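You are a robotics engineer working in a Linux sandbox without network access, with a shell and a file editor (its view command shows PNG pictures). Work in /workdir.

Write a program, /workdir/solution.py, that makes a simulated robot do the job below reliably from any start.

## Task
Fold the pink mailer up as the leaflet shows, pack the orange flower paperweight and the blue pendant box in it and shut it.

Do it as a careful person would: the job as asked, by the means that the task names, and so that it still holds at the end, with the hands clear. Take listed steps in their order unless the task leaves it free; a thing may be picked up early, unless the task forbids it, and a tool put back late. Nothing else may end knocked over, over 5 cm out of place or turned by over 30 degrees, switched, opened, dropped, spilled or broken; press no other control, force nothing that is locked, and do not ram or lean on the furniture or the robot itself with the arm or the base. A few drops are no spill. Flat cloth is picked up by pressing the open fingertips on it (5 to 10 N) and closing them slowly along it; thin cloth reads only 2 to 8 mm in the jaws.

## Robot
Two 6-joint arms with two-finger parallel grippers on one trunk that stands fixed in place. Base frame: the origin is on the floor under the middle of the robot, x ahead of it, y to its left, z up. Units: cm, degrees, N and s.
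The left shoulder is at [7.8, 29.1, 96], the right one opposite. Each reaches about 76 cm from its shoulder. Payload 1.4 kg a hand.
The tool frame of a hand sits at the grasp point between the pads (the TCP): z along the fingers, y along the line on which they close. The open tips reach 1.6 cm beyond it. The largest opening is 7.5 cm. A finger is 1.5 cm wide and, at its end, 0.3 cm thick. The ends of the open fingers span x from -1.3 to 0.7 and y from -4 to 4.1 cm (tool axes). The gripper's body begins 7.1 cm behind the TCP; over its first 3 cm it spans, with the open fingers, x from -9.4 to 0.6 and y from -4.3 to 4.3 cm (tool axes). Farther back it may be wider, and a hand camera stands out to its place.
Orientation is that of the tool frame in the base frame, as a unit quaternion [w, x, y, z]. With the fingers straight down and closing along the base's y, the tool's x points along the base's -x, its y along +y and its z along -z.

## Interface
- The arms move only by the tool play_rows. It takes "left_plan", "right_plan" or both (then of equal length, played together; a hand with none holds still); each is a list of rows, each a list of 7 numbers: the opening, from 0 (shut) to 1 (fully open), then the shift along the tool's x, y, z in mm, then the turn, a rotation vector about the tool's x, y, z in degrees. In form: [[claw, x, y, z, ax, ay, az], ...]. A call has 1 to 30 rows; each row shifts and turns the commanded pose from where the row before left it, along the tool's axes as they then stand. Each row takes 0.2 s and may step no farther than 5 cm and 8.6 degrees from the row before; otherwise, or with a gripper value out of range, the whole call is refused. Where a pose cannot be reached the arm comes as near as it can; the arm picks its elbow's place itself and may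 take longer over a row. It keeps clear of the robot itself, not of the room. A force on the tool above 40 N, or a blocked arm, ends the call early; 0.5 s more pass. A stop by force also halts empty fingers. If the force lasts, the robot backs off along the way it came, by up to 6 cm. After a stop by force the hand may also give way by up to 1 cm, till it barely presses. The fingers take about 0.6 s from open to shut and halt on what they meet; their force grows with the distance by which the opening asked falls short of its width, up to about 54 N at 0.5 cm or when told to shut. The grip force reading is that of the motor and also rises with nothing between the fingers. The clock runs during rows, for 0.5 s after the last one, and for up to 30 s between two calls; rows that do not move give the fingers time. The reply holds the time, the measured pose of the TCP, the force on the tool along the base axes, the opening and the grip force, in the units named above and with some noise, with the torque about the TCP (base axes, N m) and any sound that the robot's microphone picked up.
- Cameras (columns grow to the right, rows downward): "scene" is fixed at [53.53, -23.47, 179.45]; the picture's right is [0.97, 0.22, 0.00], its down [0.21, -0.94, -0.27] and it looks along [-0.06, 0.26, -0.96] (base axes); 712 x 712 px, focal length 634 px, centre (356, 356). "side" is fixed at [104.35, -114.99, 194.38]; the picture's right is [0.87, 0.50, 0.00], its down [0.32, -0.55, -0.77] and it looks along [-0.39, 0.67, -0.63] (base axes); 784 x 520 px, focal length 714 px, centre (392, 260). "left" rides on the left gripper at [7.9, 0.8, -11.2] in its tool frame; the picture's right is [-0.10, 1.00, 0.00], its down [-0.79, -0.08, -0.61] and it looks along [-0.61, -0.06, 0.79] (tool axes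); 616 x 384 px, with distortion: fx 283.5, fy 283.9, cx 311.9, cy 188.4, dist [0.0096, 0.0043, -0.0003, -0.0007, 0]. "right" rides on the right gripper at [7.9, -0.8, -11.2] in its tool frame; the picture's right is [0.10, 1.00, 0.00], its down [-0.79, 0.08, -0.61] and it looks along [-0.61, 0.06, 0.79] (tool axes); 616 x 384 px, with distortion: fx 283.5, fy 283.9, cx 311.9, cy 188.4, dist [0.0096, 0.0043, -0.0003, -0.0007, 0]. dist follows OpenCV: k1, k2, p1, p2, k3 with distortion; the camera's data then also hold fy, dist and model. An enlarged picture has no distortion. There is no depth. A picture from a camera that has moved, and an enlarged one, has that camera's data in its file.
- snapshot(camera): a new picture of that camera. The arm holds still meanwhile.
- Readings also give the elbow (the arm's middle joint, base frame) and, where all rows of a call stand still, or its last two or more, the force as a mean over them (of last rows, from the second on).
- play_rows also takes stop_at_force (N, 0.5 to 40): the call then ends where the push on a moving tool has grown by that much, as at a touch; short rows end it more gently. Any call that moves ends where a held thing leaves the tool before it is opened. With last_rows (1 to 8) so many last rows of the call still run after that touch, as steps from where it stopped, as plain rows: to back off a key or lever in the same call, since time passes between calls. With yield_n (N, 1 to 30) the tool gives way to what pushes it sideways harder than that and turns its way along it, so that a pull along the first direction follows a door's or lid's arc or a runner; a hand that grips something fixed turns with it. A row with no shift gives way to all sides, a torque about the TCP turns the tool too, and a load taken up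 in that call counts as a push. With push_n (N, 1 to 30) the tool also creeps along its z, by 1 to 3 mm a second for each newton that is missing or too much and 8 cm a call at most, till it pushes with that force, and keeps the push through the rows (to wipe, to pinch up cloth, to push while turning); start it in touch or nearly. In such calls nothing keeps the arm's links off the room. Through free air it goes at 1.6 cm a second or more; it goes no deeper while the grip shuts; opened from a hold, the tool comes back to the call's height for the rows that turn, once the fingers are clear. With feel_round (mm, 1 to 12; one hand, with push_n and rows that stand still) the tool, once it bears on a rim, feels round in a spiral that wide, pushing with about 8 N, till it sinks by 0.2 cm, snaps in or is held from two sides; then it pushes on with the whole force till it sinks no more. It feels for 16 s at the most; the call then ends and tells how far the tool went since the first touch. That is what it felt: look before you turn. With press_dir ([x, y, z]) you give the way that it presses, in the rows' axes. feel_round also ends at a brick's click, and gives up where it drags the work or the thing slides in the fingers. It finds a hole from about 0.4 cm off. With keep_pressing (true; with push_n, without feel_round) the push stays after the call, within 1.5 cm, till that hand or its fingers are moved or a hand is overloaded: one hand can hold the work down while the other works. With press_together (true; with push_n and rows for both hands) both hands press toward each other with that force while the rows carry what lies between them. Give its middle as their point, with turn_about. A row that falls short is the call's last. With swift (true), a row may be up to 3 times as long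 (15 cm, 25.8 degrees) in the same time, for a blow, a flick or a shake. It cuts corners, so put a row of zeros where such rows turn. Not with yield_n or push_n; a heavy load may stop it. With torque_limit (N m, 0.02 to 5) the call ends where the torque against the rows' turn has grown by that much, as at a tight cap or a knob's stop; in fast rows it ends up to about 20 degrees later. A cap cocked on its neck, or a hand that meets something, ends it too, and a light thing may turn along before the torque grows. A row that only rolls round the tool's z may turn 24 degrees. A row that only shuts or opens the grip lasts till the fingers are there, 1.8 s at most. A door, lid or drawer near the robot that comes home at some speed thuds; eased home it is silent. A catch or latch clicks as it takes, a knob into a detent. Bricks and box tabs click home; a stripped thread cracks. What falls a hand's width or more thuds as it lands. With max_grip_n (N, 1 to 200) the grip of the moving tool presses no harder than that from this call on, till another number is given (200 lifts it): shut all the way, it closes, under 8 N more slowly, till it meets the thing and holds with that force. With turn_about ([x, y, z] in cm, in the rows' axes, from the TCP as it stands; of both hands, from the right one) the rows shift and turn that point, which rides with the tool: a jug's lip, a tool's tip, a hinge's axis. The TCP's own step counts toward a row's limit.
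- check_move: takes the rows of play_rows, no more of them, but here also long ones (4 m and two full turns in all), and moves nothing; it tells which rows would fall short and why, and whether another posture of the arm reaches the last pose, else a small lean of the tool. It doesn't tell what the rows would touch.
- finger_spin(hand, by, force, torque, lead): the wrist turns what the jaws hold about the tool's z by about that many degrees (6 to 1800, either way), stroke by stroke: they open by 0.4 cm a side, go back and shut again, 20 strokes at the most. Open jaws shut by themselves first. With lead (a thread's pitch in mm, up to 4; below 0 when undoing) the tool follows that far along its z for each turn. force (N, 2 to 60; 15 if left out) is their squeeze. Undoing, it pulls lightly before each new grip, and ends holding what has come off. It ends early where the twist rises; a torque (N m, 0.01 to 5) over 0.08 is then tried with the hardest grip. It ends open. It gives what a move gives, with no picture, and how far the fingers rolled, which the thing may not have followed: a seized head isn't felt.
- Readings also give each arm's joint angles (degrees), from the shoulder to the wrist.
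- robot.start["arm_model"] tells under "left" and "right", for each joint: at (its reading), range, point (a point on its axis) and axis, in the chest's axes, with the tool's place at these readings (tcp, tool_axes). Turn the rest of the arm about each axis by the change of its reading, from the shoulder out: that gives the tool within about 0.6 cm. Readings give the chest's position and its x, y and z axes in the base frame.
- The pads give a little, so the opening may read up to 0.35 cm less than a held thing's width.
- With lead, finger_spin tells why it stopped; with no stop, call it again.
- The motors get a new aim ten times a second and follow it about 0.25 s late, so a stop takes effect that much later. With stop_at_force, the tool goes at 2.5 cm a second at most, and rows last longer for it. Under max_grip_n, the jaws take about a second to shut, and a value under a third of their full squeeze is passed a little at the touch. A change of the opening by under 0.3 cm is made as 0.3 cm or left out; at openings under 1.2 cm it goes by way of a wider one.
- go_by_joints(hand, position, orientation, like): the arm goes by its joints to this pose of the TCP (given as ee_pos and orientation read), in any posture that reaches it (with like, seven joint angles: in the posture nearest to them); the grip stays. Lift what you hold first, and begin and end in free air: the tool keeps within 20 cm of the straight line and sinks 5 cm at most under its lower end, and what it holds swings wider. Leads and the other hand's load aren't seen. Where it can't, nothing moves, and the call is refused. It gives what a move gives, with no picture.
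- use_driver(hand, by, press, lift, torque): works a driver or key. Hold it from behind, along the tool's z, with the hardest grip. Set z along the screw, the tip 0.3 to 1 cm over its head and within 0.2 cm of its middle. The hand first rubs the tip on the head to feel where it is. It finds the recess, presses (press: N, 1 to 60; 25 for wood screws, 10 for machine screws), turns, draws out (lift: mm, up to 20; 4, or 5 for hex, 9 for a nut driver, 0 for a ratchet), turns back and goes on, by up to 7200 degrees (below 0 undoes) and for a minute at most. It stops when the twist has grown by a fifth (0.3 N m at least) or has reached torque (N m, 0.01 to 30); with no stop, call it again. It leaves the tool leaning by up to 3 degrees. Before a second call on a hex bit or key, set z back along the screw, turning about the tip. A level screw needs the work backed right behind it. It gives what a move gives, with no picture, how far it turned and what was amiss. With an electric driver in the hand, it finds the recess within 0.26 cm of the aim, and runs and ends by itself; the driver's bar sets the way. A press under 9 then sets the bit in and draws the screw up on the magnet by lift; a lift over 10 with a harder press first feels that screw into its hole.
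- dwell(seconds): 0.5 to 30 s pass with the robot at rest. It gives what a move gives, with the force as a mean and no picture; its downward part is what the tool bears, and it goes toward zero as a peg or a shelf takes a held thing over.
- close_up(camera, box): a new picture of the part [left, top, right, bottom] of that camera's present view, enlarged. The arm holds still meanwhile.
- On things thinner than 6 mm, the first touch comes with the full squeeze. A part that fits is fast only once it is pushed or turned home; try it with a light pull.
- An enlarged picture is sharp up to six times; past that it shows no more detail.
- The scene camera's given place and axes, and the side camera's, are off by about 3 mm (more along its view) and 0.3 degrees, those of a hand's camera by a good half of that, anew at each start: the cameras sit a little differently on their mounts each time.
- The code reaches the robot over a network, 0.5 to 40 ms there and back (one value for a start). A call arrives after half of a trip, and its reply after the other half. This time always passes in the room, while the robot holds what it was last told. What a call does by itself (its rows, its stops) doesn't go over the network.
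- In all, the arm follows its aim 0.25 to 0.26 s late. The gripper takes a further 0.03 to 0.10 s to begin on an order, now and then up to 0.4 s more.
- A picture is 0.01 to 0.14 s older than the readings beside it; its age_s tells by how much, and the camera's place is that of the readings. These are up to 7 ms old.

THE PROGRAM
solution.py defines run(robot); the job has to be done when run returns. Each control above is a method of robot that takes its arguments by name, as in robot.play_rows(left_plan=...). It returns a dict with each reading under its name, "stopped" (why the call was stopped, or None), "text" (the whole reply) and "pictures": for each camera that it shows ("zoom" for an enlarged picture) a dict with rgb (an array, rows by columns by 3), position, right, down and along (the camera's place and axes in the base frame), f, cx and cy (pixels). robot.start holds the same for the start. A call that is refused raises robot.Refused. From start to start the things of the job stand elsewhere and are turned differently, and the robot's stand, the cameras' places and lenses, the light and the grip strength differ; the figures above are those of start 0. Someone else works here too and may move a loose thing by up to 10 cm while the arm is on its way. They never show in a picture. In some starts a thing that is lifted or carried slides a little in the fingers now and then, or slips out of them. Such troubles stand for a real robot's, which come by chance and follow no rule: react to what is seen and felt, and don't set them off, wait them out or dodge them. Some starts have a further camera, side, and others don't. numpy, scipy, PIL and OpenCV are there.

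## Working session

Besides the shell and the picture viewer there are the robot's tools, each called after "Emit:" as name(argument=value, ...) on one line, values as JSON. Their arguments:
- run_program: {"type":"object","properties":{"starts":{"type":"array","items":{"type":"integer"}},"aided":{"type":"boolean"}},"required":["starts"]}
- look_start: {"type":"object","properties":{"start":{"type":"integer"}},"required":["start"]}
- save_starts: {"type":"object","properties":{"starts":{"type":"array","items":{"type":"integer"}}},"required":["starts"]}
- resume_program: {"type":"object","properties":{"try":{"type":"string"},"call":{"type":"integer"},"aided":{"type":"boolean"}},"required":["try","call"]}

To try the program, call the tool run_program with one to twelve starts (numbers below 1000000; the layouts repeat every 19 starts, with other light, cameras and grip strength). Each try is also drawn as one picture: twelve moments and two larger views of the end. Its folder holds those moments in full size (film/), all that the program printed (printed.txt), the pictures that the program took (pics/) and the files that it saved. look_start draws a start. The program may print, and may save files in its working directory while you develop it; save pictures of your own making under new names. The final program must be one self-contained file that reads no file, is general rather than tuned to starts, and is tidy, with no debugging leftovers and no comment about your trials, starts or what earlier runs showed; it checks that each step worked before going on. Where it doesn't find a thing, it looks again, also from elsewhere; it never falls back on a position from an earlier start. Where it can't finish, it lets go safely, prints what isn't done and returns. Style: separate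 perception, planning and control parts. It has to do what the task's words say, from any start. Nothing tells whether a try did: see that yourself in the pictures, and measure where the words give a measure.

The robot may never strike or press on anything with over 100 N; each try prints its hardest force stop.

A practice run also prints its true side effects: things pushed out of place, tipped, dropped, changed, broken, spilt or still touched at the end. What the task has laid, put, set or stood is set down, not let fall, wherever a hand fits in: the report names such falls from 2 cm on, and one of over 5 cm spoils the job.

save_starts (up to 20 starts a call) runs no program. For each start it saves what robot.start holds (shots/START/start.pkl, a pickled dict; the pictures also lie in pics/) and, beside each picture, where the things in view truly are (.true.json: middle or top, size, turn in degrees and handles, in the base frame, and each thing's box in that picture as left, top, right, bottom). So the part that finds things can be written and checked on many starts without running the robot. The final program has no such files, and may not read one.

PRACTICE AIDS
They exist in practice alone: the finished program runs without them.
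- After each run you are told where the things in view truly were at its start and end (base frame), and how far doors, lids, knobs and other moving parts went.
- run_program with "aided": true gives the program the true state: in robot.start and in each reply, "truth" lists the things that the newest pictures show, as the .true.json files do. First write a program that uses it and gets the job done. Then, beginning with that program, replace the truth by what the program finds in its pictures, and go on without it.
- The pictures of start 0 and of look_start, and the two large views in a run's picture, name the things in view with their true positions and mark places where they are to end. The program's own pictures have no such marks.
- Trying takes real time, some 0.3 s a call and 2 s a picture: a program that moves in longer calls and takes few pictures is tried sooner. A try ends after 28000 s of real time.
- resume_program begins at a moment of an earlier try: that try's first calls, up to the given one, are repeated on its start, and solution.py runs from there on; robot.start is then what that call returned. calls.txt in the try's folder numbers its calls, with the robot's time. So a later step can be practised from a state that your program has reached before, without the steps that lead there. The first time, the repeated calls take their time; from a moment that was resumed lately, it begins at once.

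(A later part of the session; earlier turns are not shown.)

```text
truly, at the end (base frame, cm): pink mailer middle [44.3, 6.7, 74.1], turned -87.0 degrees; orange flower paperweight middle [44.0, 2.8, 75.4], turned 109.0 degrees; pink mailer inside top [44.7, 6.7, 74.3], turned -87.0 degrees; blue pendant box middle [44.3, 9.5, 75.3], turned 92.0 degrees; pink mailer left wall top middle [43.9, 15.2, 79.5], turned to 82.4 degrees (shut 90.0, open 0.0); purple gift board middle [33.7, -46.2, 74.5], turned 17.0 degrees; pink mailer left front ear middle [41.0, 15.1, 76.7], turned to 89.4 degrees (shut 90.0, open 0.0); pink mailer left outer wall middle [43.9, 15.6, 76.8], turned to 89.5 degrees (shut 90.0, open 0.0); pink mailer left inner wall middle [43.9, 14.9, 77.0], turned to 96.8 degrees (shut 90.0, open 0.0); pink mailer left lid wing middle [44.0, 14.4, 77.3], turned to 91.4 degrees (shut 90.0, open 0.0); pink mailer left back ear middle [46.8, 15.4, 76.6], turned to 89.5 degrees (shut 90.0, open 0.0); pink mailer lid middle [44.4, 6.7, 79.2], turned to 91.2 degrees (shut 90.0, open 0.0); pink mailer front wall middle [39.1, 6.5, 76.8], turned to 89.3 degrees (shut 90.0, open 0.0); pink mailer tuck flap middle [39.4, 6.5, 76.7], turned to 88.3 degrees (shut 90.0, open 0.0); pink mailer back wall middle [49.4, 7.0, 76.8], turned to 91.2 degrees (shut 90.0, open 0.0); pink mailer right wall top middle [44.7, -1.8, 79.5], turned to 81.1 degrees (shut 90.0, open 0.0)
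truly, parts that move: pink mailer back wall turns from 90 (shut) to 0 (open) degrees: -0 at the start, -0 to 91.5 on the way, 91.2 at the end; pink mailer left back ear turns from 90 (shut) to 0 (open) degrees: 0 at the start, 0 to 156.7 on the way, 89.5 at the end; pink mailer left outer wall turns from 90 (shut) to 0 (open) degrees: -0 at the start, -0.3 to 90.6 on the way, 89.5 at the end; pink mailer left wall top turns from 90 (shut) to 0 (open) degrees: -0 at the start, -1.9 to 99 on the way, 82.4 at the end; pink mailer lid turns from 90 (shut) to 0 (open) degrees: -0 at the start, -3.6 to 91.5 on the way, 91.2 at the end; pink mailer left lid wing turns from 90 (shut) to 0 (open) degrees: 0 at the start, 0 to 153.4 on the way, 91.4 at the end; pink mailer front wall turns from 90 (shut) to 0 (open) degrees: 0 at the start, 0 to 147.5 on the way, 89.3 at the end; pink mailer left front ear turns from 90 (shut) to 0 (open) degrees: -0 at the start, -31 to 150.9 on the way, 89.4 at the end
=62 LFE=89 LBE=89 LOW=90 LWT=81 LIW=98 LLW=91 | err [-0.59  0.3  -0.17] LBE=-5
MARK 769  stage 7 t 0 real 2228
STEP fold in the right lid wing call 769
  plan right 12
   in_place [ 0.   -0.01 -0.01] 0.96 190
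LOOK [ 42.67   7.04 -82.54] FW=92 BW=91 L=-2 RFE=88 RBE=89 ROW=90 RWT=80 RIW=100 RLW=90 LFE=92 LBE=84 LOW=90 LWT=80 LIW=100 LLW=93 cpu 4.1
TRUE [ 43.3   6.7 -83. ] FW=91 BW=90 RFE=90 RBE=89 ROW=90 RWT=80 RIW=99 RLW=90 LFE=90 LBE=89 LOW=90 LWT=81 LIW=98 LLW=91 | err [-0.63  0.34  0.46] LBE=-5
MARK 794  stage 7 t 0 real 2330
STAGE tuck the lid in
STEP bend the tuck flap call 794
  plan right 34
   in_place [ 0.   -0.01 -0.02] 0.95 180
LOOK [ 42.71   7.25 -84.4 ] FW=91 BW=90 L=-2 TF=46 RFE=92 RBE=89 ROW=91 RWT=80 RIW=100 RLW=91 LFE=88 LBE=84 LOW=90 LWT=80 LIW=100 LLW=92 cpu 5.3
TRUE [ 43.3   7.  -85. ] FW=91 BW=90 L=-1 TF=45 RFE=90 RBE=89 ROW=90 RWT=80 RIW=99 RLW=90 LFE=89 LBE=89 LOW=90 LWT=82 LIW=97 LLW=92 | err [-0.59  0.25  0.6 ] LBE=-5 LIW=3
MARK 817  stage 8 t 0 real 2431
STEP fold in the tuck flap call 817
  plan left 18
   in_place [ 0.   -0.01 -0.03] 0.96 211
LOOK [ 42.7    7.24 -83.79] FW=91 BW=91 L=-1 TF=74 RFE=96 RBE=89 ROW=92 RWT=80 RIW=100 RLW=91 LFE=88 LBE=84 LOW=90 LWT=80 LIW=100 LLW=92 cpu 6.7
TRUE [ 43.3   6.9 -84. ] FW=91 BW=90 L=-1 TF=73 RFE=89 RBE=89 ROW=90 RWT=81 RIW=98 RLW=90 LFE=89 LBE=89 LOW=90 LWT=82 LIW=97 LLW=91 | err [-0.6   0.34  0.21] RFE=7 LBE=-5 LIW=3
MARK 842  stage 8 t 0 real 2532
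STEP tip the lid call 842
  plan left 9
   in_place [ 0.01 -0.    0.02] 0.94 274
TEXT 852 ['stopped in row 2 (left hand): the held thing left the tool; the commanded pose is now the measured one']
LOOK [ 42.68   6.77 -87.57] FW=91 BW=91 L=26 TF=83 RFE=96 RBE=89 ROW=91 RWT=80 RIW=100 RLW=91 LFE=92 LBE=84 LOW=90 LWT=80 LIW=100 LLW=93 cpu 11.9
TRUE [ 43.3   6.5 -88. ] FW=91 BW=91 L=26 TF=81 RFE=90 RBE=89 ROW=90 RWT=81 RIW=98 RLW=90 LFE=89 LBE=89 LOW=90 LWT=82 LIW=97 LLW=91 | err [-0.62  0.27  0.43] RFE=7 LBE=-5 LIW=3
MARK 861  stage 8 t 0 real 2615
STEP shut the lid call 861
  plan left 0
   in_place [ 0.02 -0.   -0.  ] 0.92 129
LOOK [ 43.69   7.01 -87.08] FW=90 BW=92 L=91 TF=84 RFE=108 RBE=89 ROW=93 RWT=80 RIW=100 RLW=68 LFE=88 LBE=84 LOW=90 LWT=80 LIW=100 LLW=42 cpu 14.7
TRUE [ 44.3   6.7 -87. ] FW=89 BW=91 L=91 TF=88 RFE=89 RBE=89 ROW=90 RWT=81 RIW=98 RLW=90 LFE=89 LBE=90 LOW=90 LWT=82 LIW=97 LLW=91 | err [-0.61  0.31 -0.08] TF=-5 RFE=19 ROW=3 RLW=-22 LBE=-6 LIW=3 LLW=-50
MARK 887  stage 8 t 0 real 2703

start 106: the program ran to its end; ended at 1680 s after 862 calls; force stops 0; side effects: none; picture: runs/106_start106/film.png
truly, at the start (base frame, cm): pink mailer middle [31.3, 11.8, 74.1], turned -20.0 degrees; orange flower paperweight middle [57.3, -14.4, 76.2], turned 30.0 degrees; pink mailer inside top [31.4, 12.2, 74.3], turned -20.0 degrees; blue pendant box middle [52.1, -5.3, 76.1], turned 35.0 degrees; pink mailer back wall middle [34.0, 19.1, 74.1], turned to -0.0 degrees (shut 90.0, open 0.0); pink mailer left back ear middle [23.9, 22.7, 74.1], turned to 0.0 degrees (shut 90.0, open 0.0); pink mailer left outer wall middle [20.5, 15.8, 74.1], turned to -0.0 degrees (shut 90.0, open 0.0); pink mailer left wall top middle [17.7,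 16.9, 74.1], turned to -0.0 degrees (shut 90.0, open 0.0); pink mailer left lid wing middle [27.7, 29.7, 74.1], turned to 0.0 degrees (shut 90.0, open 0.0); pink mailer lid middle [36.7, 26.3, 74.1], turned to -0.0 degrees (shut 90.0, open 0.0); pink mailer left inner wall middle [15.0, 17.9, 74.1], turned to -0.0 degrees (shut 90.0, open 0.0); pink mailer front wall middle [28.6, 4.5, 74.1], turned to 0.0 degrees (shut 90.0, open 0.0); pink mailer left front ear middle [18.6, 8.4, 74.1], turned to -0.0 degrees (shut 90.0, open 0.0); pink mailer right back ear middle [44.0, 15.2, 74.1], turned to 0.0 degrees (shut 90.0, open 0.0); pink mailer right outer wall middle [42.1, 7.8, 74.1], turned to -0.0 degrees (shut 90.0, open 0.0); pink mailer right lid wing middle [45.7, 23.0, 74.1], turned to 0.0 degrees (shut 90.0, open 0.0)
truly, at the end (base frame, cm): pink mailer middle [43.9, 14.0, 74.1], turned -80.0 degrees; orange flower paperweight middle [45.3, 10.5, 75.4], turned 49.0 degrees; pink mailer inside top [44.3, 14.1, 74.3], turned -80.0 degrees; blue pendant box middle [43.1, 17.7, 75.3], turned 97.0 degrees; pink mailer left wall top middle [42.5, 22.4, 79.5], turned to 83.8 degrees (shut 90.0, open 0.0); pink mailer left front ear middle [39.6, 21.9, 76.7], turned to 89.4 degrees (shut 90.0, open 0.0); pink mailer left lid wing middle [42.6, 21.6, 77.4], turned to 90.4 degrees (shut 90.0, open 0.0); pink mailer left outer wall middle [42.4, 22.8, 76.8], turned to 89.5 degrees (shut 90.0, open 0.0); pink mailer left inner wall middle [42.5, 22.1, 77.0], turned to 95.4 degrees (shut 90.0, open 0.0); pink mailer left back ear middle [45.3, 22.9, 76.6], turned to 89.4 degrees (shut 90.0, open 0.0); pink mailer lid middle [43.9, 14.0, 79.3], turned to 90.6 degrees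 (shut 90.0, open 0.0); pink mailer tuck flap middle [39.1, 13.2, 76.8], turned to 89.0 degrees (shut 90.0, open 0.0); pink mailer front wall middle [38.8, 13.2, 76.8], turned to 89.3 degrees (shut 90.0, open 0.0); pink mailer back wall middle [48.9, 14.9, 76.8], turned to 91.1 degrees (shut 90.0, open 0.0); pink mailer right wall top middle [45.3, 5.6, 79.5], turned to 82.2 degrees (shut 90.0, open 0.0); mailer leaflet middle [60.7, 44.7, 87.3], turned -44.0 degrees
truly, parts that move: pink mailer back wall turns from 90 (shut) to 0 (open) degrees: -0 at the start, -0.5 to 91.5 on the way, 91.1 at the end; pink mailer left back ear turns from 90 (shut) to 0 (open) degrees: 0 at the start, 0 to 153.5 on the way, 89.4 at the end; pink mailer left outer wall turns from 90 (shut) to 0 (open) degrees: -0 at the start, -0.8 to 90.6 on the way, 89.5 at the end; pink mailer left wall top turns from 90 (shut) to 0 (open) degrees: -0 at the start, -0.1 to 95 on the way, 83.8 at the end; pink mailer left lid wing turns from 90 (shut) to 0 (open) degrees: 0 at the start, 0 to 152.1 on the way, 90.4 at the end; pink mailer lid turns from 90 (shut) to 0 (open) degrees: -0 at the start, -2.2 to 91.5 on the way, 90.6 at the end; pink mailer left inner wall turns from 90 (shut) to 0 (open) degrees: -0 at the start, -0 to 108.4 on the way, 95.4 at the end; pink mailer front wall turns from 90 (shut) to 0 (open) degrees: 0 at the start, 0 to 159.1 on the way, 89.3 at the end
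LWT=84 LIW=96 LLW=90 | err [ 0.3   0.24 -0.16] LFE=-5 LWT=-4 LIW=4
MARK 773  stage 8 t 0 real 2440
  plan left 65
   in_place [-0.   -0.02  0.02] 0.96 184
LOOK [ 35.38  29.03 -68.54] FW=91 BW=90 TF=80 RFE=88 RBE=88 ROW=90 RWT=80 RIW=100 RLW=92 LFE=84 LBE=92 LOW=90 LWT=80 LIW=100 LLW=91 cpu 2.1
TRUE [ 35.1  28.8 -68. ] FW=91 BW=90 TF=78 RFE=89 RBE=89 ROW=90 RWT=82 RIW=97 RLW=92 LFE=89 LBE=89 LOW=90 LWT=84 LIW=95 LLW=90 | err [ 0.28  0.23 -0.54] RIW=3 LFE=-5 LWT=-4 LIW=5
MARK 794  stage 8 t 0 real 2530
STEP tip the lid call 794
   find_place [ 44  15 -80] cpu 0.6
  move to [ 44  15 -80]
   plan_move (array([ 39.69,  22.01, -74.27]), 'left', np.float64(21.5), [array([ 3.  , -5.07,  3.3 ])]) cpu 0.7
   in_place [ 0.02 -0.03  0.01] 0.93 100
LOOK [ 39.41  21.83 -73.77] FW=91 BW=90 TF=80 RFE=88 RBE=88 ROW=91 RWT=80 RIW=100 RLW=93 LFE=84 LBE=92 LOW=90 LWT=80 LIW=100 LLW=91 cpu 1.0
TRUE [ 39.2  21.6 -74. ] FW=90 BW=90 TF=78 RFE=89 RBE=89 ROW=90 RWT=82 RIW=97 RLW=92 LFE=89 LBE=89 LOW=90 LWT=84 LIW=95 LLW=90 | err [0.21 0.23 0.23] RIW=3 LFE=-5 LWT=-4 LIW=5
MARK 807  stage 8 t 0 real 2560
   plan_move (array([ 44.,  15., -80.]), 'left', np.float64(71.5), [array([-3.  , -5.07,  3.3 ])]) cpu 2.8
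   in_place [ 0.01  0.02 -0.01] 0.93 111
LOOK [ 43.58  15.11 -79.27] FW=92 BW=91 TF=79 RFE=88 RBE=88 ROW=90 RWT=80 RIW=100 RLW=93 LFE=92 LBE=92 LOW=90 LWT=80 LIW=100 LLW=91 cpu 2.9
TRUE [ 43.3  14.8 -79. ] FW=91 BW=90 TF=78 RFE=89 RBE=89 ROW=90 RWT=82 RIW=97 RLW=92 LFE=89 LBE=89 LOW=90 LWT=84 LIW=95 LLW=90 | err [ 0.28  0.31 -0.27] RIW=3 LWT=-4 LIW=5
MARK 820  stage 8 t 0 real 2593
  plan left 7
   in_place [-0.    0.02  0.04] 0.95 145
LOOK [ 43.43  14.07 -79.98] FW=92 BW=91 L=30 TF=84 RFE=88 RBE=88 ROW=89 RWT=80 RIW=100 RLW=92 LFE=92 LBE=92 LOW=90 LWT=80 LIW=100 LLW=91 cpu 11.2
TRUE [ 43.1  13.7 -80. ] FW=91 BW=91 L=31 TF=82 RFE=89 RBE=89 ROW=90 RWT=82 RIW=97 RLW=92 LFE=89 LBE=89 LOW=90 LWT=84 LIW=95 LLW=90 | err [0.33 0.37 0.02] RIW=3 LWT=-4 LIW=5
MARK 836  stage 8 t 0 real 2658
STEP shut the lid call 836
  plan left 0
   in_place [-0.02  0.05  0.14] 0.84 55
LOOK [ 44.17  14.39 -80.17] FW=90 BW=92 L=93 TF=83 RFE=88 RBE=88 ROW=90 RWT=80 RIW=100 RLW=73 LFE=108 LBE=92 LOW=90 LWT=80 LIW=100 LLW=69 cpu 14.6
TRUE [ 43.9  14.  -80. ] FW=89 BW=91 L=91 TF=89 RFE=89 RBE=89 ROW=90 RWT=82 RIW=97 RLW=92 LFE=89 LBE=89 LOW=90 LWT=84 LIW=95 LLW=90 | err [ 0.27  0.39 -0.17] TF=-6 RIW=3 RLW=-19 LFE=19 LWT=-4 LIW=5 LLW=-21
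MARK 862  stage 8 t 0 real 2754

start 107: the program ran to its end; ended at 1793 s after 932 calls; force stops 0; side effects: none; picture: runs/106_start107/film.png
truly, at the start (base frame, cm): pink mailer middle [32.3, 10.8, 74.1], turned -57.0 degrees; orange flower paperweight middle [54.6, -11.0, 76.2], turned -41.0 degrees; pink mailer inside top [32.6, 11.1, 74.3], turned -57.0 degrees; blue pendant box middle [61.6, -3.1, 76.1], turned -36.0 degrees; pink mailer left outer wall middle [25.9, 20.4, 74.1], turned to -0.0 degrees (shut 90.0, open 0.0); pink mailer left back ear middle [32.7, 24.0, 74.1], turned to 0.0 degrees (shut 90.0, open 0.0); pink mailer left wall top middle [24.3, 22.9, 74.1], turned to -0.0 degrees (shut 90.0, open 0.0); pink mailer back wall middle [38.8, 15.1, 74.1], turned to -0.0 degrees (shut 90.0, open 0.0); pink mailer left front ear middle [19.9, 15.6, 74.1], turned to -0.0 degrees (shut 90.0, open 0.0); pink mailer front wall middle [25.8, 6.6, 74.1], turned to 0.0 degrees (shut 90.0, open 0.0); pink mailer left inner wall middle [22.7, 25.3, 74.1], turned to -0.0 degrees (shut 90.0, open 0.0); pink mailer left lid wing middle [39.9, 27.4, 74.1], turned to 0.0 degrees (shut 90.0, open 0.0); pink mailer lid middle [45.1, 19.3, 74.1], turned to -0.0 degrees (shut 90.0, open 0.0); pink mailer right outer wall middle [38.6, 1.2, 74.1], turned to -0.0 degrees (shut 90.0, open 0.0); pink mailer right back ear middle [44.6, 6.1, 74.1], turned to 0.0 degrees (shut 90.0, open 0.0); pink mailer right front ear middle [31.8, -2.3, 74.1], turned to -0.0 degrees (shut 90.0, open 0.0)
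truly, at the end (base frame, cm): pink mailer middle [35.2, 13.0, 74.2], turned -97.0 degrees; orange flower paperweight middle [36.8, 9.4, 75.4], turned -38.0 degrees; pink mailer inside top [35.6, 13.0, 74.3], turned -97.0 degrees; blue pendant box middle [36.7, 16.1, 75.3], turned -98.0 degrees; pink mailer left lid wing middle [38.4, 20.4, 84.1], turned to 90.5 degrees (shut 90.0, open 0.0); pink mailer tuck flap middle [36.2, 12.9, 88.7], turned to 92.8 degrees (shut 90.0, open 0.0); pink mailer left wall top middle [36.2, 21.5, 79.5], turned to 88.1 degrees (shut 90.0, open 0.0); pink mailer left front ear middle [33.4, 21.8, 76.6], turned to 89.4 degrees (shut 90.0, open 0.0); pink mailer lid middle [39.3, 12.5, 84.4], turned to 10.5 degrees (shut 90.0, open 0.0); pink mailer left outer wall middle [36.3, 21.8, 76.8], turned to 89.5 degrees (shut 90.0, open 0.0); pink mailer left inner wall middle [36.2, 21.1, 76.9], turned to 91.1 degrees (shut 90.0, open 0.0); pink mailer left back ear middle [39.1, 21.1, 76.6], turned to 89.4 degrees (shut 90.0, open 0.0); mailer leaflet middle [52.2, 44.5, 87.3], turned -52.0 degrees; pink mailer front wall middle [30.1, 13.7, 76.8], turned to 90.4 degrees (shut 90.0, open 0.0); pink mailer right lid wing middle [36.5, 4.5, 84.1], turned to 72.3 degrees (shut 90.0, open 0.0); pink mailer back wall middle [40.3, 12.4, 76.8], turned to 90.6 degrees (shut 90.0, open 0.0)
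truly, parts that move: pink mailer left outer wall turns from 90 (shut) to 0 (open) degrees: -0 at the start, -0.6 to 90.6 on the way, 89.5 at the end; pink mailer left back ear turns from 90 (shut) to 0 (open) degrees: 0 at the start, 0 to 152.5 on the way, 89.4 at the end; pink mailer left wall top turns from 90 (shut) to 0 (open) degrees: -0 at the start, -0.1 to 98.3 on the way, 88.1 at the end; pink mailer back wall turns from 90 (shut) to 0 (open) degrees: -0 at the start, -0.1 to 91.5 on the way, 90.6 at the end; pink mailer left front ear turns from 90 (shut) to 0 (open) degrees: -0 at the start, -38.7 to 161.7 on the way, 89.4 at the end; pink mailer front wall turns from 90 (shut) to 0 (open) degrees: 0 at the start, 0 to 149.2 on the way, 90.4 at the end; pink mailer left inner wall turns from 90 (shut) to 0 (open) degrees: -0 at the start, -0 to 106.2 on the way, 91.1 at the end; pink mailer left lid wing turns from 90 (shut) to 0 (open) degrees: 0 at the start, 0 to 152.6 on the way, 90.5 at the end
RIW=16 LFE=7 LWT=-8 LIW=9
MARK 923  stage 8 t 0 real 2849
STEP tip the lid call 923
   find_place [ 44  12 -80] cpu 0.6
  move to [ 44  12 -80]
   plan_move (array([ 39.53,  12.6 , -88.55]), 'left', np.float64(152.2), [array([ 3.  , -5.07,  3.3 ])]) cpu 2.9
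   find_place [ 44  12 -80] cpu 0.5
  move to [ 44  12 -80]
   plan_move (array([ 39.53,  12.6 , -88.55]), 'left', np.float64(152.2), [array([ 3.  , -5.07,  3.3 ])]) cpu 2.8
Trying to tip the lid: the arms can't get at it
LOOK [ 35.05  13.19 -97.1 ] FW=91 BW=91 L=11 TF=95 RFE=88 RBE=92 ROW=90 RWT=80 RIW=100 RLW=72 LFE=96 LBE=92 LOW=90 LWT=80 LIW=100 LLW=92 cpu 5.9
TRUE [ 35.2  13.  -97. ] FW=90 BW=91 L=10 TF=93 RFE=89 RBE=89 ROW=90 RWT=95 RIW=84 RLW=72 LFE=89 LBE=89 LOW=90 LWT=88 LIW=91 LLW=90 | err [-0.15  0.19 -0.1 ] RWT=-15 RIW=16 LFE=7 LWT=-8 LIW=9
MARK 926  stage 8 t 0 real 2873
STEP tip the lid call 926
   find_place [ 44  12 -80] cpu 0.6
  move to [ 44  12 -80]
   plan_move (array([ 39.53,  12.6 , -88.55]), 'left', np.float64(152.3), [array([ 3.  , -5.07,  3.3 ])]) cpu 3.0
   find_place [ 44  12 -80] cpu 0.6
  move to [ 44  12 -80]
   plan_move (array([ 39.53,  12.6 , -88.55]), 'left', np.float64(152.3), [array([ 3.  , -5.07,  3.3 ])]) cpu 2.9
Trying to tip the lid: the arms can't get at it
LOOK [ 35.05  13.19 -97.12] FW=91 BW=91 L=11 TF=95 RFE=88 RBE=92 ROW=90 RWT=80 RIW=100 RLW=72 LFE=96 LBE=92 LOW=90 LWT=80 LIW=100 LLW=92 cpu 5.5
TRUE [ 35.2  13.  -97. ] FW=90 BW=91 L=10 TF=93 RFE=89 RBE=89 ROW=90 RWT=95 RIW=84 RLW=72 LFE=89 LBE=89 LOW=90 LWT=88 LIW=91 LLW=90 | err [-0.15  0.19 -0.12] RWT=-15 RIW=16 LFE=7 LWT=-8 LIW=9
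MARK 929  stage 8 t 0 real 2898
STEP tip the lid call 929
   find_place [ 44  12 -80] cpu 0.5
  move to [ 44  12 -80]
   plan_move (array([ 38.04,  12.79, -91.41]), 'left', np.float64(152.3), [array([ 3.  , -5.07,  3.3 ])]) cpu 3.0
   find_place [ 44  12 -80] cpu 0.6
  move to [ 44  12 -80]
   plan_move (array([ 38.04,  12.79, -91.41]), 'left', np.float64(152.3), [array([ 3.  , -5.07,  3.3 ])]) cpu 3.1
Trying to tip the lid: the arms can't get at it
LOOK [ 35.06  13.19 -97.11] FW=91 BW=91 L=11 TF=95 RFE=88 RBE=92 ROW=90 RWT=80 RIW=100 RLW=72 LFE=96 LBE=92 LOW=90 LWT=80 LIW=100 LLW=92 cpu 5.8
TRUE [ 35.2  13.  -97. ] FW=90 BW=91 L=10 TF=93 RFE=89 RBE=89 ROW=90 RWT=95 RIW=84 RLW=72 LFE=89 LBE=89 LOW=90 LWT=88 LIW=91 LLW=90 | err [-0.14  0.19 -0.11] RWT=-15 RIW=16 LFE=7 LWT=-8 LIW=9
MARK 932  stage 8 t 0 real 2929
STUCK failed to tip the lid

start 108: the program ran to its end; ended at 2164 s after 1085 calls; force stops 1, the hardest at 41 N; side effects: none; picture: runs/106_start108/film.png
truly, at the start (base frame, cm): pink mailer middle [37.1, 20.0, 74.1], turned -64.0 degrees; orange flower paperweight middle [38.8, -13.4, 76.2], turned -178.0 degrees; pink mailer inside top [37.5, 20.1, 74.3], turned -64.0 degrees; blue pendant box middle [39.1, -23.9, 76.1], turned -173.0 degrees; purple gift board middle [38.9, -19.4, 74.5], turned -178.0 degrees; pink mailer front wall middle [30.1, 16.6, 74.1], turned to 0.0 degrees (shut 90.0, open 0.0); pink mailer left outer wall middle [32.1, 30.3, 74.1], turned to -0.0 degrees (shut 90.0, open 0.0); pink mailer left front ear middle [25.6, 26.3, 74.1], turned to -0.0 degrees (shut 90.0, open 0.0); pink mailer back wall middle [44.2, 23.4, 74.1], turned to -0.0 degrees (shut 90.0, open 0.0); pink mailer left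 wall top middle [30.8, 33.0, 74.1], turned to -0.0 degrees (shut 90.0, open 0.0); pink mailer left back ear middle [39.4, 33.0, 74.1], turned to 0.0 degrees (shut 90.0, open 0.0); pink mailer right front ear middle [34.9, 7.0, 74.1], turned to -0.0 degrees (shut 90.0, open 0.0); pink mailer right outer wall middle [42.1, 9.6, 74.1], turned to -0.0 degrees (shut 90.0, open 0.0); pink mailer left inner wall middle [29.6, 35.6, 74.1], turned to -0.0 degrees (shut 90.0, open 0.0); pink mailer right back ear middle [48.7, 13.6, 74.1], turned to 0.0 degrees (shut 90.0, open 0.0); pink mailer right wall top middle [43.4, 6.9, 74.1], turned to -0.0 degrees (shut 90.0, open 0.0)
truly, at the end (base frame, cm): pink mailer middle [52.0, 2.9, 74.1], turned -106.0 degrees; orange flower paperweight middle [52.6, -1.4, 75.4], turned -111.0 degrees; pink mailer inside top [52.4, 2.8, 74.3], turned -106.0 degrees; blue pendant box middle [53.8, 6.3, 75.3], turned -109.0 degrees; purple gift board middle [38.9, -19.4, 74.5], turned -178.0 degrees; pink mailer tuck flap middle [47.5, 4.2, 83.8], turned to 77.6 degrees (shut 90.0, open 0.0); pink mailer left lid wing middle [54.0, 10.3, 80.9], turned to 91.2 degrees (shut 90.0, open 0.0); pink mailer left front ear middle [51.5, 11.9, 76.6], turned to 89.5 degrees (shut 90.0, open 0.0); pink mailer left wall top middle [54.3, 11.1, 79.5], turned to 80.2 degrees (shut 90.0, open 0.0); pink mailer right lid wing middle [49.8, -4.4, 80.9], turned to 91.4 degrees (shut 90.0, open 0.0); pink mailer right wall top middle [49.7, -5.3, 79.5], turned to 82.8 degrees (shut 90.0, open 0.0); pink mailer left outer wall middle [54.4, 11.5, 76.8], turned to 89.6 degrees (shut 90.0, open 0.0); pink mailer left inner wall middle [54.2, 10.8, 77.0],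 turned to 98.9 degrees (shut 90.0, open 0.0); pink mailer right front ear middle [46.9, -4.5, 76.6], turned to 89.4 degrees (shut 90.0, open 0.0); pink mailer front wall middle [47.1, 4.3, 76.8], turned to 90.6 degrees (shut 90.0, open 0.0); pink mailer right outer wall middle [49.6, -5.6, 76.8], turned to 89.5 degrees (shut 90.0, open 0.0)
truly, parts that move: pink mailer front wall turns from 90 (shut) to 0 (open) degrees: 0 at the start, 0 to 151.2 on the way, 90.6 at the end; pink mailer left outer wall turns from 90 (shut) to 0 (open) degrees: -0 at the start, -0.1 to 90.6 on the way, 89.6 at the end; pink mailer left front ear turns from 90 (shut) to 0 (open) degrees: -0 at the start, -46.3 to 150.9 on the way, 89.5 at the end; pink mailer back wall turns from 90 (shut) to 0 (open) degrees: -0 at the start, -0 to 91.5 on the way, 91.5 at the end; pink mailer left wall top turns from 90 (shut) to 0 (open) degrees: -0 at the start, -0 to 92.5 on the way, 80.2 at the end; pink mailer left back ear turns from 90 (shut) to 0 (open) degrees: 0 at the start, 0 to 151.6 on the way, 89.5 at the end; pink mailer right front ear turns from 90 (shut) to 0 (open) degrees: -0 at the start, -46.3 to 153.2 on the way, 89.4 at the end; pink mailer right outer wall turns from 90 (shut) to 0 (open) degrees: -0 at the start, -0.1 to 90.5 on the way, 89.5 at the end
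TEXT 967 ['stopped in row 4 (right hand): the held thing left the tool; the commanded pose is now the measured one']
LOOK [  41.92    3.99 -111.55] FW=92 BW=90 TF=74 RFE=85 RBE=90 ROW=90 RWT=80 RIW=100 RLW=92 LFE=90 LBE=91 LOW=91 LWT=80 LIW=100 LLW=92 cpu 2.9
TRUE [  42.7    3.8 -111. ] FW=90 BW=90 L=-1 TF=74 RFE=89 RBE=89 ROW=90 RWT=83 RIW=96 RLW=92 LFE=89 LBE=89 LOW=90 LWT=80 LIW=99 LLW=91 | err [-0.78  0.19 -0.55] RFE=-5 RIW=4
MARK 987  stage 8 t 1954.6 real 3149
STEP tip the lid call 987
  plan right 10
   in_place [ 0.    0.03 -0.07] 0.90 205
LOOK [  41.4     4.75 -107.01] FW=92 BW=91 L=26 TF=74 RFE=85 RBE=90 ROW=90 RWT=80 RIW=100 RLW=92 LFE=90 LBE=91 LOW=90 LWT=80 LIW=100 LLW=92 cpu 8.0
TRUE [  42.2    4.6 -107. ] FW=91 BW=90 L=26 TF=72 RFE=89 RBE=89 ROW=90 RWT=83 RIW=96 RLW=92 LFE=89 LBE=89 LOW=90 LWT=80 LIW=99 LLW=91 | err [-0.8   0.15 -0.01] RFE=-5 RIW=4
MARK 1008  stage 8 t 2002.9 real 3220
STEP tip the lid call 1008
  plan left 5
   in_place [-0.01 -0.   -0.08] 0.90 255
LOOK [  45.21    3.86 -105.67] FW=92 BW=91 L=45 TF=79 RFE=85 RBE=90 ROW=89 RWT=80 RIW=100 RLW=92 LFE=90 LBE=91 LOW=90 LWT=80 LIW=100 LLW=92 cpu 8.5
TRUE [  46.     3.6 -106. ] FW=91 BW=91 L=45 TF=78 RFE=89 RBE=90 ROW=90 RWT=83 RIW=96 RLW=91 LFE=90 LBE=90 LOW=90 LWT=80 LIW=99 LLW=91 | err [-0.79  0.26  0.33] RFE=-5 RIW=4
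MARK 1031  stage 8 t 2051.8 real 3290
STEP shut the lid call 1031
  plan left 0
   in_place [-0.03 -0.01 -0.29] 0.90 116
LOOK [  45.55    4.2  -104.31] FW=93 BW=92 L=52 TF=61 RFE=85 RBE=90 ROW=90 RWT=80 RIW=100 RLW=92 LFE=89 LBE=91 LOW=91 LWT=80 LIW=100 LLW=93 cpu 12.0
TRUE [  46.3    4.  -104. ] FW=91 BW=92 L=53 TF=60 RFE=89 RBE=90 ROW=90 RWT=83 RIW=96 RLW=91 LFE=90 LBE=90 LOW=90 LWT=80 LIW=99 LLW=91 | err [-0.75  0.2  -0.31] RFE=-5 RIW=4
MARK 1067  stage 8 t 2113.3 real 3371
STEP tip the lid call 1067
   find_place [ 44  12 -80] cpu 0.6
  move to [ 44  12 -80]
   plan_move (array([ 44.,  12., -80.]), 'left', np.float64(213.6), [array([ 3.  , -5.01,  3.3 ])]) cpu 3.3
  plan right 8
   in_place [-0.06 -0.03 -0.37] 0.86 39
LOOK [  75.49   14.1  -182.95] FW=65 BW=45 L=92 TF=122 RFE=88 RBE=120 ROW=90 RWT=80 RIW=100 RLW=120 LBE=91 LOW=96 LWT=80 LIW=100 LLW=116 cpu 34.0
TRUE [  52.     2.9 -106. ] FW=91 BW=92 L=53 TF=78 RFE=89 RBE=90 ROW=90 RWT=83 RIW=96 RLW=91 LFE=90 LBE=90 LOW=90 LWT=80 LIW=99 LLW=91 | err [ 23.49  11.2  -76.95] FW=-26 BW=-47 L=39 TF=44 RBE=30 RIW=4 RLW=29 LFE=-90 LOW=7 LLW=25
MARK 1085  stage 8 t 0 real 3460

start 109: the program ran to its end; ended at 2144 s after 1068 calls; force stops 0; side effects: none; picture: runs/106_start109/film.png
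truly, at the start (base frame, cm): pink mailer middle [22.6, 9.7, 74.1], turned -50.0 degrees; orange flower paperweight middle [57.6, 11.7, 76.2], turned 161.0 degrees; pink mailer inside top [22.9, 10.0, 74.3], turned -50.0 degrees; blue pendant box middle [54.2, 1.8, 76.1], turned 166.0 degrees; pink mailer lid middle [34.4, 19.6, 74.1], turned to -0.0 degrees (shut 90.0, open 0.0); pink mailer tuck flap middle [40.0, 24.2, 74.1], turned to -0.0 degrees (shut 90.0, open 0.0); pink mailer left lid wing middle [28.4, 27.0, 74.1], turned to 0.0 degrees (shut 90.0, open 0.0); pink mailer back wall middle [28.6, 14.7, 74.1], turned to -0.0 degrees (shut 90.0, open 0.0); pink mailer left back ear middle [21.6, 22.9, 74.1], turned to 0.0 degrees (shut 90.0, open 0.0); pink mailer right lid wing middle [40.6, 12.2, 74.1], turned to 0.0 degrees (shut 90.0, open 0.0); pink mailer right front ear middle [23.5, -3.4, 74.1], turned to -0.0 degrees (shut 90.0, open 0.0); pink mailer right wall top middle [31.8, -1.4, 74.1], turned to 0.0 degrees (shut 90.0, open 0.0); pink mailer right outer wall middle [29.9, 0.9, 74.1], turned to -0.0 degrees (shut 90.0, open 0.0); pink mailer right inner wall middle [33.7, -3.6, 74.1], turned to 0.0 degrees (shut 90.0, open 0.0); pink mailer right back ear middle [35.3, 6.4, 74.1], turned to 0.0 degrees (shut 90.0, open 0.0); pink mailer left outer wall middle [15.2, 18.6, 74.1], turned to -0.0 degrees (shut 90.0, open 0.0)
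truly, at the end (base frame, cm): pink mailer middle [41.0, 17.1, 74.1], turned -80.0 degrees; orange flower paperweight middle [41.9, 14.4, 75.4], turned -118.0 degrees; pink mailer inside top [41.4, 17.2, 74.3], turned -80.0 degrees; blue pendant box middle [40.3, 20.1, 75.3], turned 98.0 degrees; pink mailer left wall top middle [39.6, 25.6, 79.5], turned to 85.7 degrees (shut 90.0, open 0.0); pink mailer left lid wing middle [39.5, 24.7, 78.2], turned to 88.9 degrees (shut 90.0, open 0.0); pink mailer left outer wall middle [39.5, 25.9, 76.8], turned to 89.5 degrees (shut 90.0, open 0.0); pink mailer left inner wall middle [39.6, 25.2, 76.9], turned to 93.5 degrees (shut 90.0, open 0.0); pink mailer lid middle [41.1, 17.2, 80.1], turned to 81.1 degrees (shut 90.0, open 0.0); pink mailer left back ear middle [42.4, 26.0, 76.6], turned to 89.4 degrees (shut 90.0, open 0.0); pink mailer tuck flap middle [36.2, 16.3, 78.5], turned to 97.1 degrees (shut 90.0, open 0.0); pink mailer front wall middle [35.9, 16.3, 76.8], turned to 89.3 degrees (shut 90.0, open 0.0); pink mailer back wall middle [46.0, 18.0, 76.8], turned to 91.1 degrees (shut 90.0, open 0.0); pink mailer right wall top middle [42.4, 8.7, 79.4], turned to 92.5 degrees (shut 90.0, open 0.0); pink mailer right lid wing middle [42.1, 9.5, 78.2], turned to 88.8 degrees (shut 90.0, open 0.0); pink mailer right front ear middle [39.5, 8.3, 76.7], turned to 89.4 degrees (shut 90.0, open 0.0)
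truly, parts that move: pink mailer lid turns from 90 (shut) to 0 (open) degrees: -0 at the start, -1.9 to 91.3 on the way, 81.1 at the end; pink mailer tuck flap turns from 90 (shut) to 0 (open) degrees: -0 at the start, -0.2 to 137.8 on the way, 97.1 at the end; pink mailer left lid wing turns from 90 (shut) to 0 (open) degrees: 0 at the start, 0 to 149.9 on the way, 88.9 at the end; pink mailer back wall turns from 90 (shut) to 0 (open) degrees: -0 at the start, -0.3 to 91.5 on the way, 91.1 at the end; pink mailer left back ear turns from 90 (shut) to 0 (open) degrees: 0 at the start, -0.6 to 149.9 on the way, 89.4 at the end; pink mailer right lid wing turns from 90 (shut) to 0 (open) degrees: 0 at the start, -2.3 to 153.8 on the way, 88.8 at the end; pink mailer right front ear turns from 90 (shut) to 0 (open) degrees: -0 at the start, -53.6 to 144.4 on the way, 89.4 at the end; pink mailer right wall top turns from 90 (shut) to 0 (open) degrees: 0 at the start, -0.2 to 94.8 on the way, 92.5 at the end
1  31.8  -63.05] FW=91 BW=91 L=-1 TF=74 RFE=87 RBE=90 ROW=90 RWT=80 RIW=100 RLW=85 LFE=92 LBE=90 LOW=90 LWT=80 LIW=100 LLW=89 cpu 1.9
TRUE [ 33.1  32.1 -63. ] FW=90 BW=91 TF=72 RFE=89 RBE=89 ROW=90 RWT=93 RIW=87 RLW=84 LFE=89 LBE=89 LOW=90 LWT=86 LIW=93 LLW=89 | err [-0.59 -0.3  -0.05] RWT=-13 RIW=13 LWT=-6 LIW=7
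MARK 998  stage 8 t 0 real 3385
STEP tip the lid call 998
   find_place [ 40  18 -80] cpu 0.6
  move to [ 40  18 -80]
   plan_move (array([ 36.26,  24.9 , -71.53]), 'left', np.float64(11.7), [array([ 3. , -5.1,  3.3])]) cpu 0.6
   in_place [-0.01 -0.04  0.1 ] 0.94 102
LOOK [ 36.43  24.88 -71.25] FW=91 BW=91 L=-1 TF=74 RFE=87 RBE=90 ROW=90 RWT=80 RIW=100 RLW=85 LFE=92 LBE=90 LOW=90 LWT=80 LIW=100 LLW=89 cpu 1.0
TRUE [ 37.   25.1 -71. ] FW=90 BW=91 TF=72 RFE=89 RBE=89 ROW=90 RWT=93 RIW=87 RLW=84 LFE=89 LBE=89 LOW=90 LWT=86 LIW=93 LLW=89 | err [-0.57 -0.22 -0.25] RWT=-13 RIW=13 LWT=-6 LIW=7
MARK 1010  stage 8 t 0 real 3407
   plan_move (array([ 40.,  18., -80.]), 'left', np.float64(12.3), [array([ 3.  , -5.09,  3.3 ])]) cpu 0.6
   in_place [-0.02  0.    0.03] 0.94 132
LOOK [ 40.11  17.57 -80.19] FW=91 BW=91 L=-2 TF=74 RFE=87 RBE=90 ROW=88 RWT=80 RIW=100 RLW=85 LFE=92 LBE=90 LOW=90 LWT=80 LIW=100 LLW=89 cpu 1.1
TRUE [ 40.7  17.8 -80. ] FW=90 BW=90 TF=72 RFE=89 RBE=89 ROW=90 RWT=93 RIW=87 RLW=84 LFE=89 LBE=89 LOW=90 LWT=86 LIW=94 LLW=89 | err [-0.59 -0.23 -0.19] RWT=-13 RIW=13 LWT=-6 LIW=6
MARK 1022  stage 8 t 0 real 3431
  plan left 7
   in_place [-0.01  0.    0.14] 0.89 163
TEXT 1033 ['stopped in row 1 (left hand): the held thing left the tool; the commanded pose is now the measured one']
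LOOK [ 40.19  16.88 -80.22] FW=91 BW=91 L=32 TF=85 RFE=87 RBE=90 ROW=89 RWT=80 RIW=100 RLW=88 LFE=92 LBE=90 LOW=90 LWT=80 LIW=100 LLW=90 cpu 6.3
TRUE [ 40.7  17.1 -80. ] FW=90 BW=91 L=32 TF=82 RFE=89 RBE=89 ROW=90 RWT=92 RIW=87 RLW=88 LFE=89 LBE=89 LOW=90 LWT=86 LIW=93 LLW=89 | err [-0.51 -0.22 -0.22] RWT=-12 RIW=13 LWT=-6 LIW=7
MARK 1041  stage 8 t 0 real 3492
STEP shut the lid call 1041
  plan left 0
   in_place [ 0.   -0.02 -0.01] 0.17 1
LOOK [ 40.41  16.91 -80.27] FW=91 BW=91 L=93 TF=83 RFE=87 RBE=90 ROW=89 RWT=80 RIW=100 RLW=75 LFE=92 LBE=90 LOW=90 LWT=80 LIW=100 LLW=62 cpu 7.4
TRUE [ 41.   17.1 -80. ] FW=89 BW=91 L=81 TF=97 RFE=89 RBE=89 ROW=90 RWT=92 RIW=87 RLW=89 LFE=89 LBE=89 LOW=90 LWT=86 LIW=94 LLW=89 | err [-0.59 -0.19 -0.27] L=11 TF=-14 RWT=-12 RIW=13 RLW=-14 LWT=-6 LIW=6 LLW=-27
MARK 1068  stage 8 t 0 real 3562

start 110: the program ran to its end; ended at 1653 s after 874 calls; force stops 0; side effects: pm board was pushed out of place; picture: runs/106_start110/film.png
truly, at the start (base frame, cm): pink mailer middle [30.5, 13.3, 74.1], turned -18.0 degrees; orange flower paperweight middle [49.9, -14.7, 76.2], turned 39.0 degrees; pink mailer inside top [30.6, 13.7, 74.3], turned -18.0 degrees; blue pendant box middle [43.3, -6.6, 76.1], turned 44.0 degrees; pink mailer back wall middle [32.9, 20.7, 74.1], turned to -0.0 degrees (shut 90.0, open 0.0); pink mailer left outer wall middle [19.5, 16.8, 74.1], turned to -0.0 degrees (shut 90.0, open 0.0); pink mailer left back ear middle [22.6, 23.9, 74.1], turned to 0.0 degrees (shut 90.0, open 0.0); pink mailer front wall middle [28.1, 5.9, 74.1], turned to 0.0 degrees (shut 90.0, open 0.0); pink mailer left wall top middle [16.7, 17.7, 74.1], turned to -0.0 degrees (shut 90.0, open 0.0); pink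 mailer lid middle [35.2, 28.0, 74.1], turned to -0.0 degrees (shut 90.0, open 0.0); pink mailer left front ear middle [17.9, 9.3, 74.1], turned to -0.0 degrees (shut 90.0, open 0.0); pink mailer right back ear middle [43.1, 17.3, 74.1], turned to 0.0 degrees (shut 90.0, open 0.0); pink mailer right outer wall middle [41.4, 9.8, 74.1], turned to -0.0 degrees (shut 90.0, open 0.0); pink mailer left lid wing middle [26.1, 31.0, 74.1], turned to 0.0 degrees (shut 90.0, open 0.0); pink mailer left inner wall middle [13.9, 18.6, 74.1], turned to -0.0 degrees (shut 90.0, open 0.0); pink mailer right front ear middle [38.4, 2.7, 74.1], turned to -0.0 degrees (shut 90.0, open 0.0)
truly, at the end (base frame, cm): pink mailer middle [44.8, 11.9, 74.1], turned -81.0 degrees; orange flower paperweight middle [46.0, 8.3, 75.4], turned 143.0 degrees; pink mailer inside top [45.2, 12.0, 74.3], turned -81.0 degrees; blue pendant box middle [44.8, 15.3, 75.3], turned 94.0 degrees; pink mailer left wall top middle [43.5, 20.4, 79.5], turned to 81.3 degrees (shut 90.0, open 0.0); pink mailer left front ear middle [40.6, 19.9, 76.7], turned to 89.4 degrees (shut 90.0, open 0.0); pink mailer left outer wall middle [43.5, 20.7, 76.8], turned to 89.5 degrees (shut 90.0, open 0.0); pink mailer left lid wing middle [43.7, 19.6, 77.4], turned to 88.8 degrees (shut 90.0, open 0.0); pink mailer left inner wall middle [43.6, 20.0, 77.0], turned to 97.9 degrees (shut 90.0, open 0.0); pink mailer left back ear middle [46.4, 20.8, 76.6], turned to 89.5 degrees (shut 90.0, open 0.0); mailer leaflet middle [56.3, 37.8, 87.3], turned -60.0 degrees; pink mailer lid middle [44.8, 11.9, 79.3], turned to 90.6 degrees (shut 90.0, open 0.0); pink mailer front wall middle [39.7, 11.2, 76.8], turned to 89.3 degrees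 (shut 90.0, open 0.0); pink mailer tuck flap middle [40.0, 11.2, 76.8], turned to 88.9 degrees (shut 90.0, open 0.0); purple gift board middle [41.6, -12.6, 74.5], turned 63.0 degrees; pink mailer back wall middle [49.8, 12.7, 76.8], turned to 91.2 degrees (shut 90.0, open 0.0)
truly, parts that move: pink mailer back wall turns from 90 (shut) to 0 (open) degrees: -0 at the start, -0 to 91.5 on the way, 91.2 at the end; pink mailer left outer wall turns from 90 (shut) to 0 (open) degrees: -0 at the start, -0.1 to 90.5 on the way, 89.5 at the end; pink mailer left back ear turns from 90 (shut) to 0 (open) degrees: 0 at the start, 0 to 147.8 on the way, 89.5 at the end; pink mailer front wall turns from 90 (shut) to 0 (open) degrees: 0 at the start, 0 to 158.3 on the way, 89.3 at the end; pink mailer left wall top turns from 90 (shut) to 0 (open) degrees: -0 at the start, -0 to 93.8 on the way, 81.3 at the end; pink mailer lid turns from 90 (shut) to 0 (open) degrees: -0 at the start, -2.4 to 91.3 on the way, 90.6 at the end; pink mailer left front ear turns from 90 (shut) to 0 (open) degrees: -0 at the start, -70 to 155 on the way, 89.4 at the end; pink mailer right back ear turns from 90 (shut) to 0 (open) degrees: 0 at the start, 0 to 148.2 on the way, 89.4 at the end
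 765
   find_place [ 44  12 -80] cpu 0.9
  move to [ 44  12 -80]
   plan_move (array([ 44.,  12., -80.]), 'right', np.float64(2.5), [array([-3.  , -5.06,  3.3 ])]) cpu 0.6
   in_place [0.01 0.03 0.08] 0.90 94
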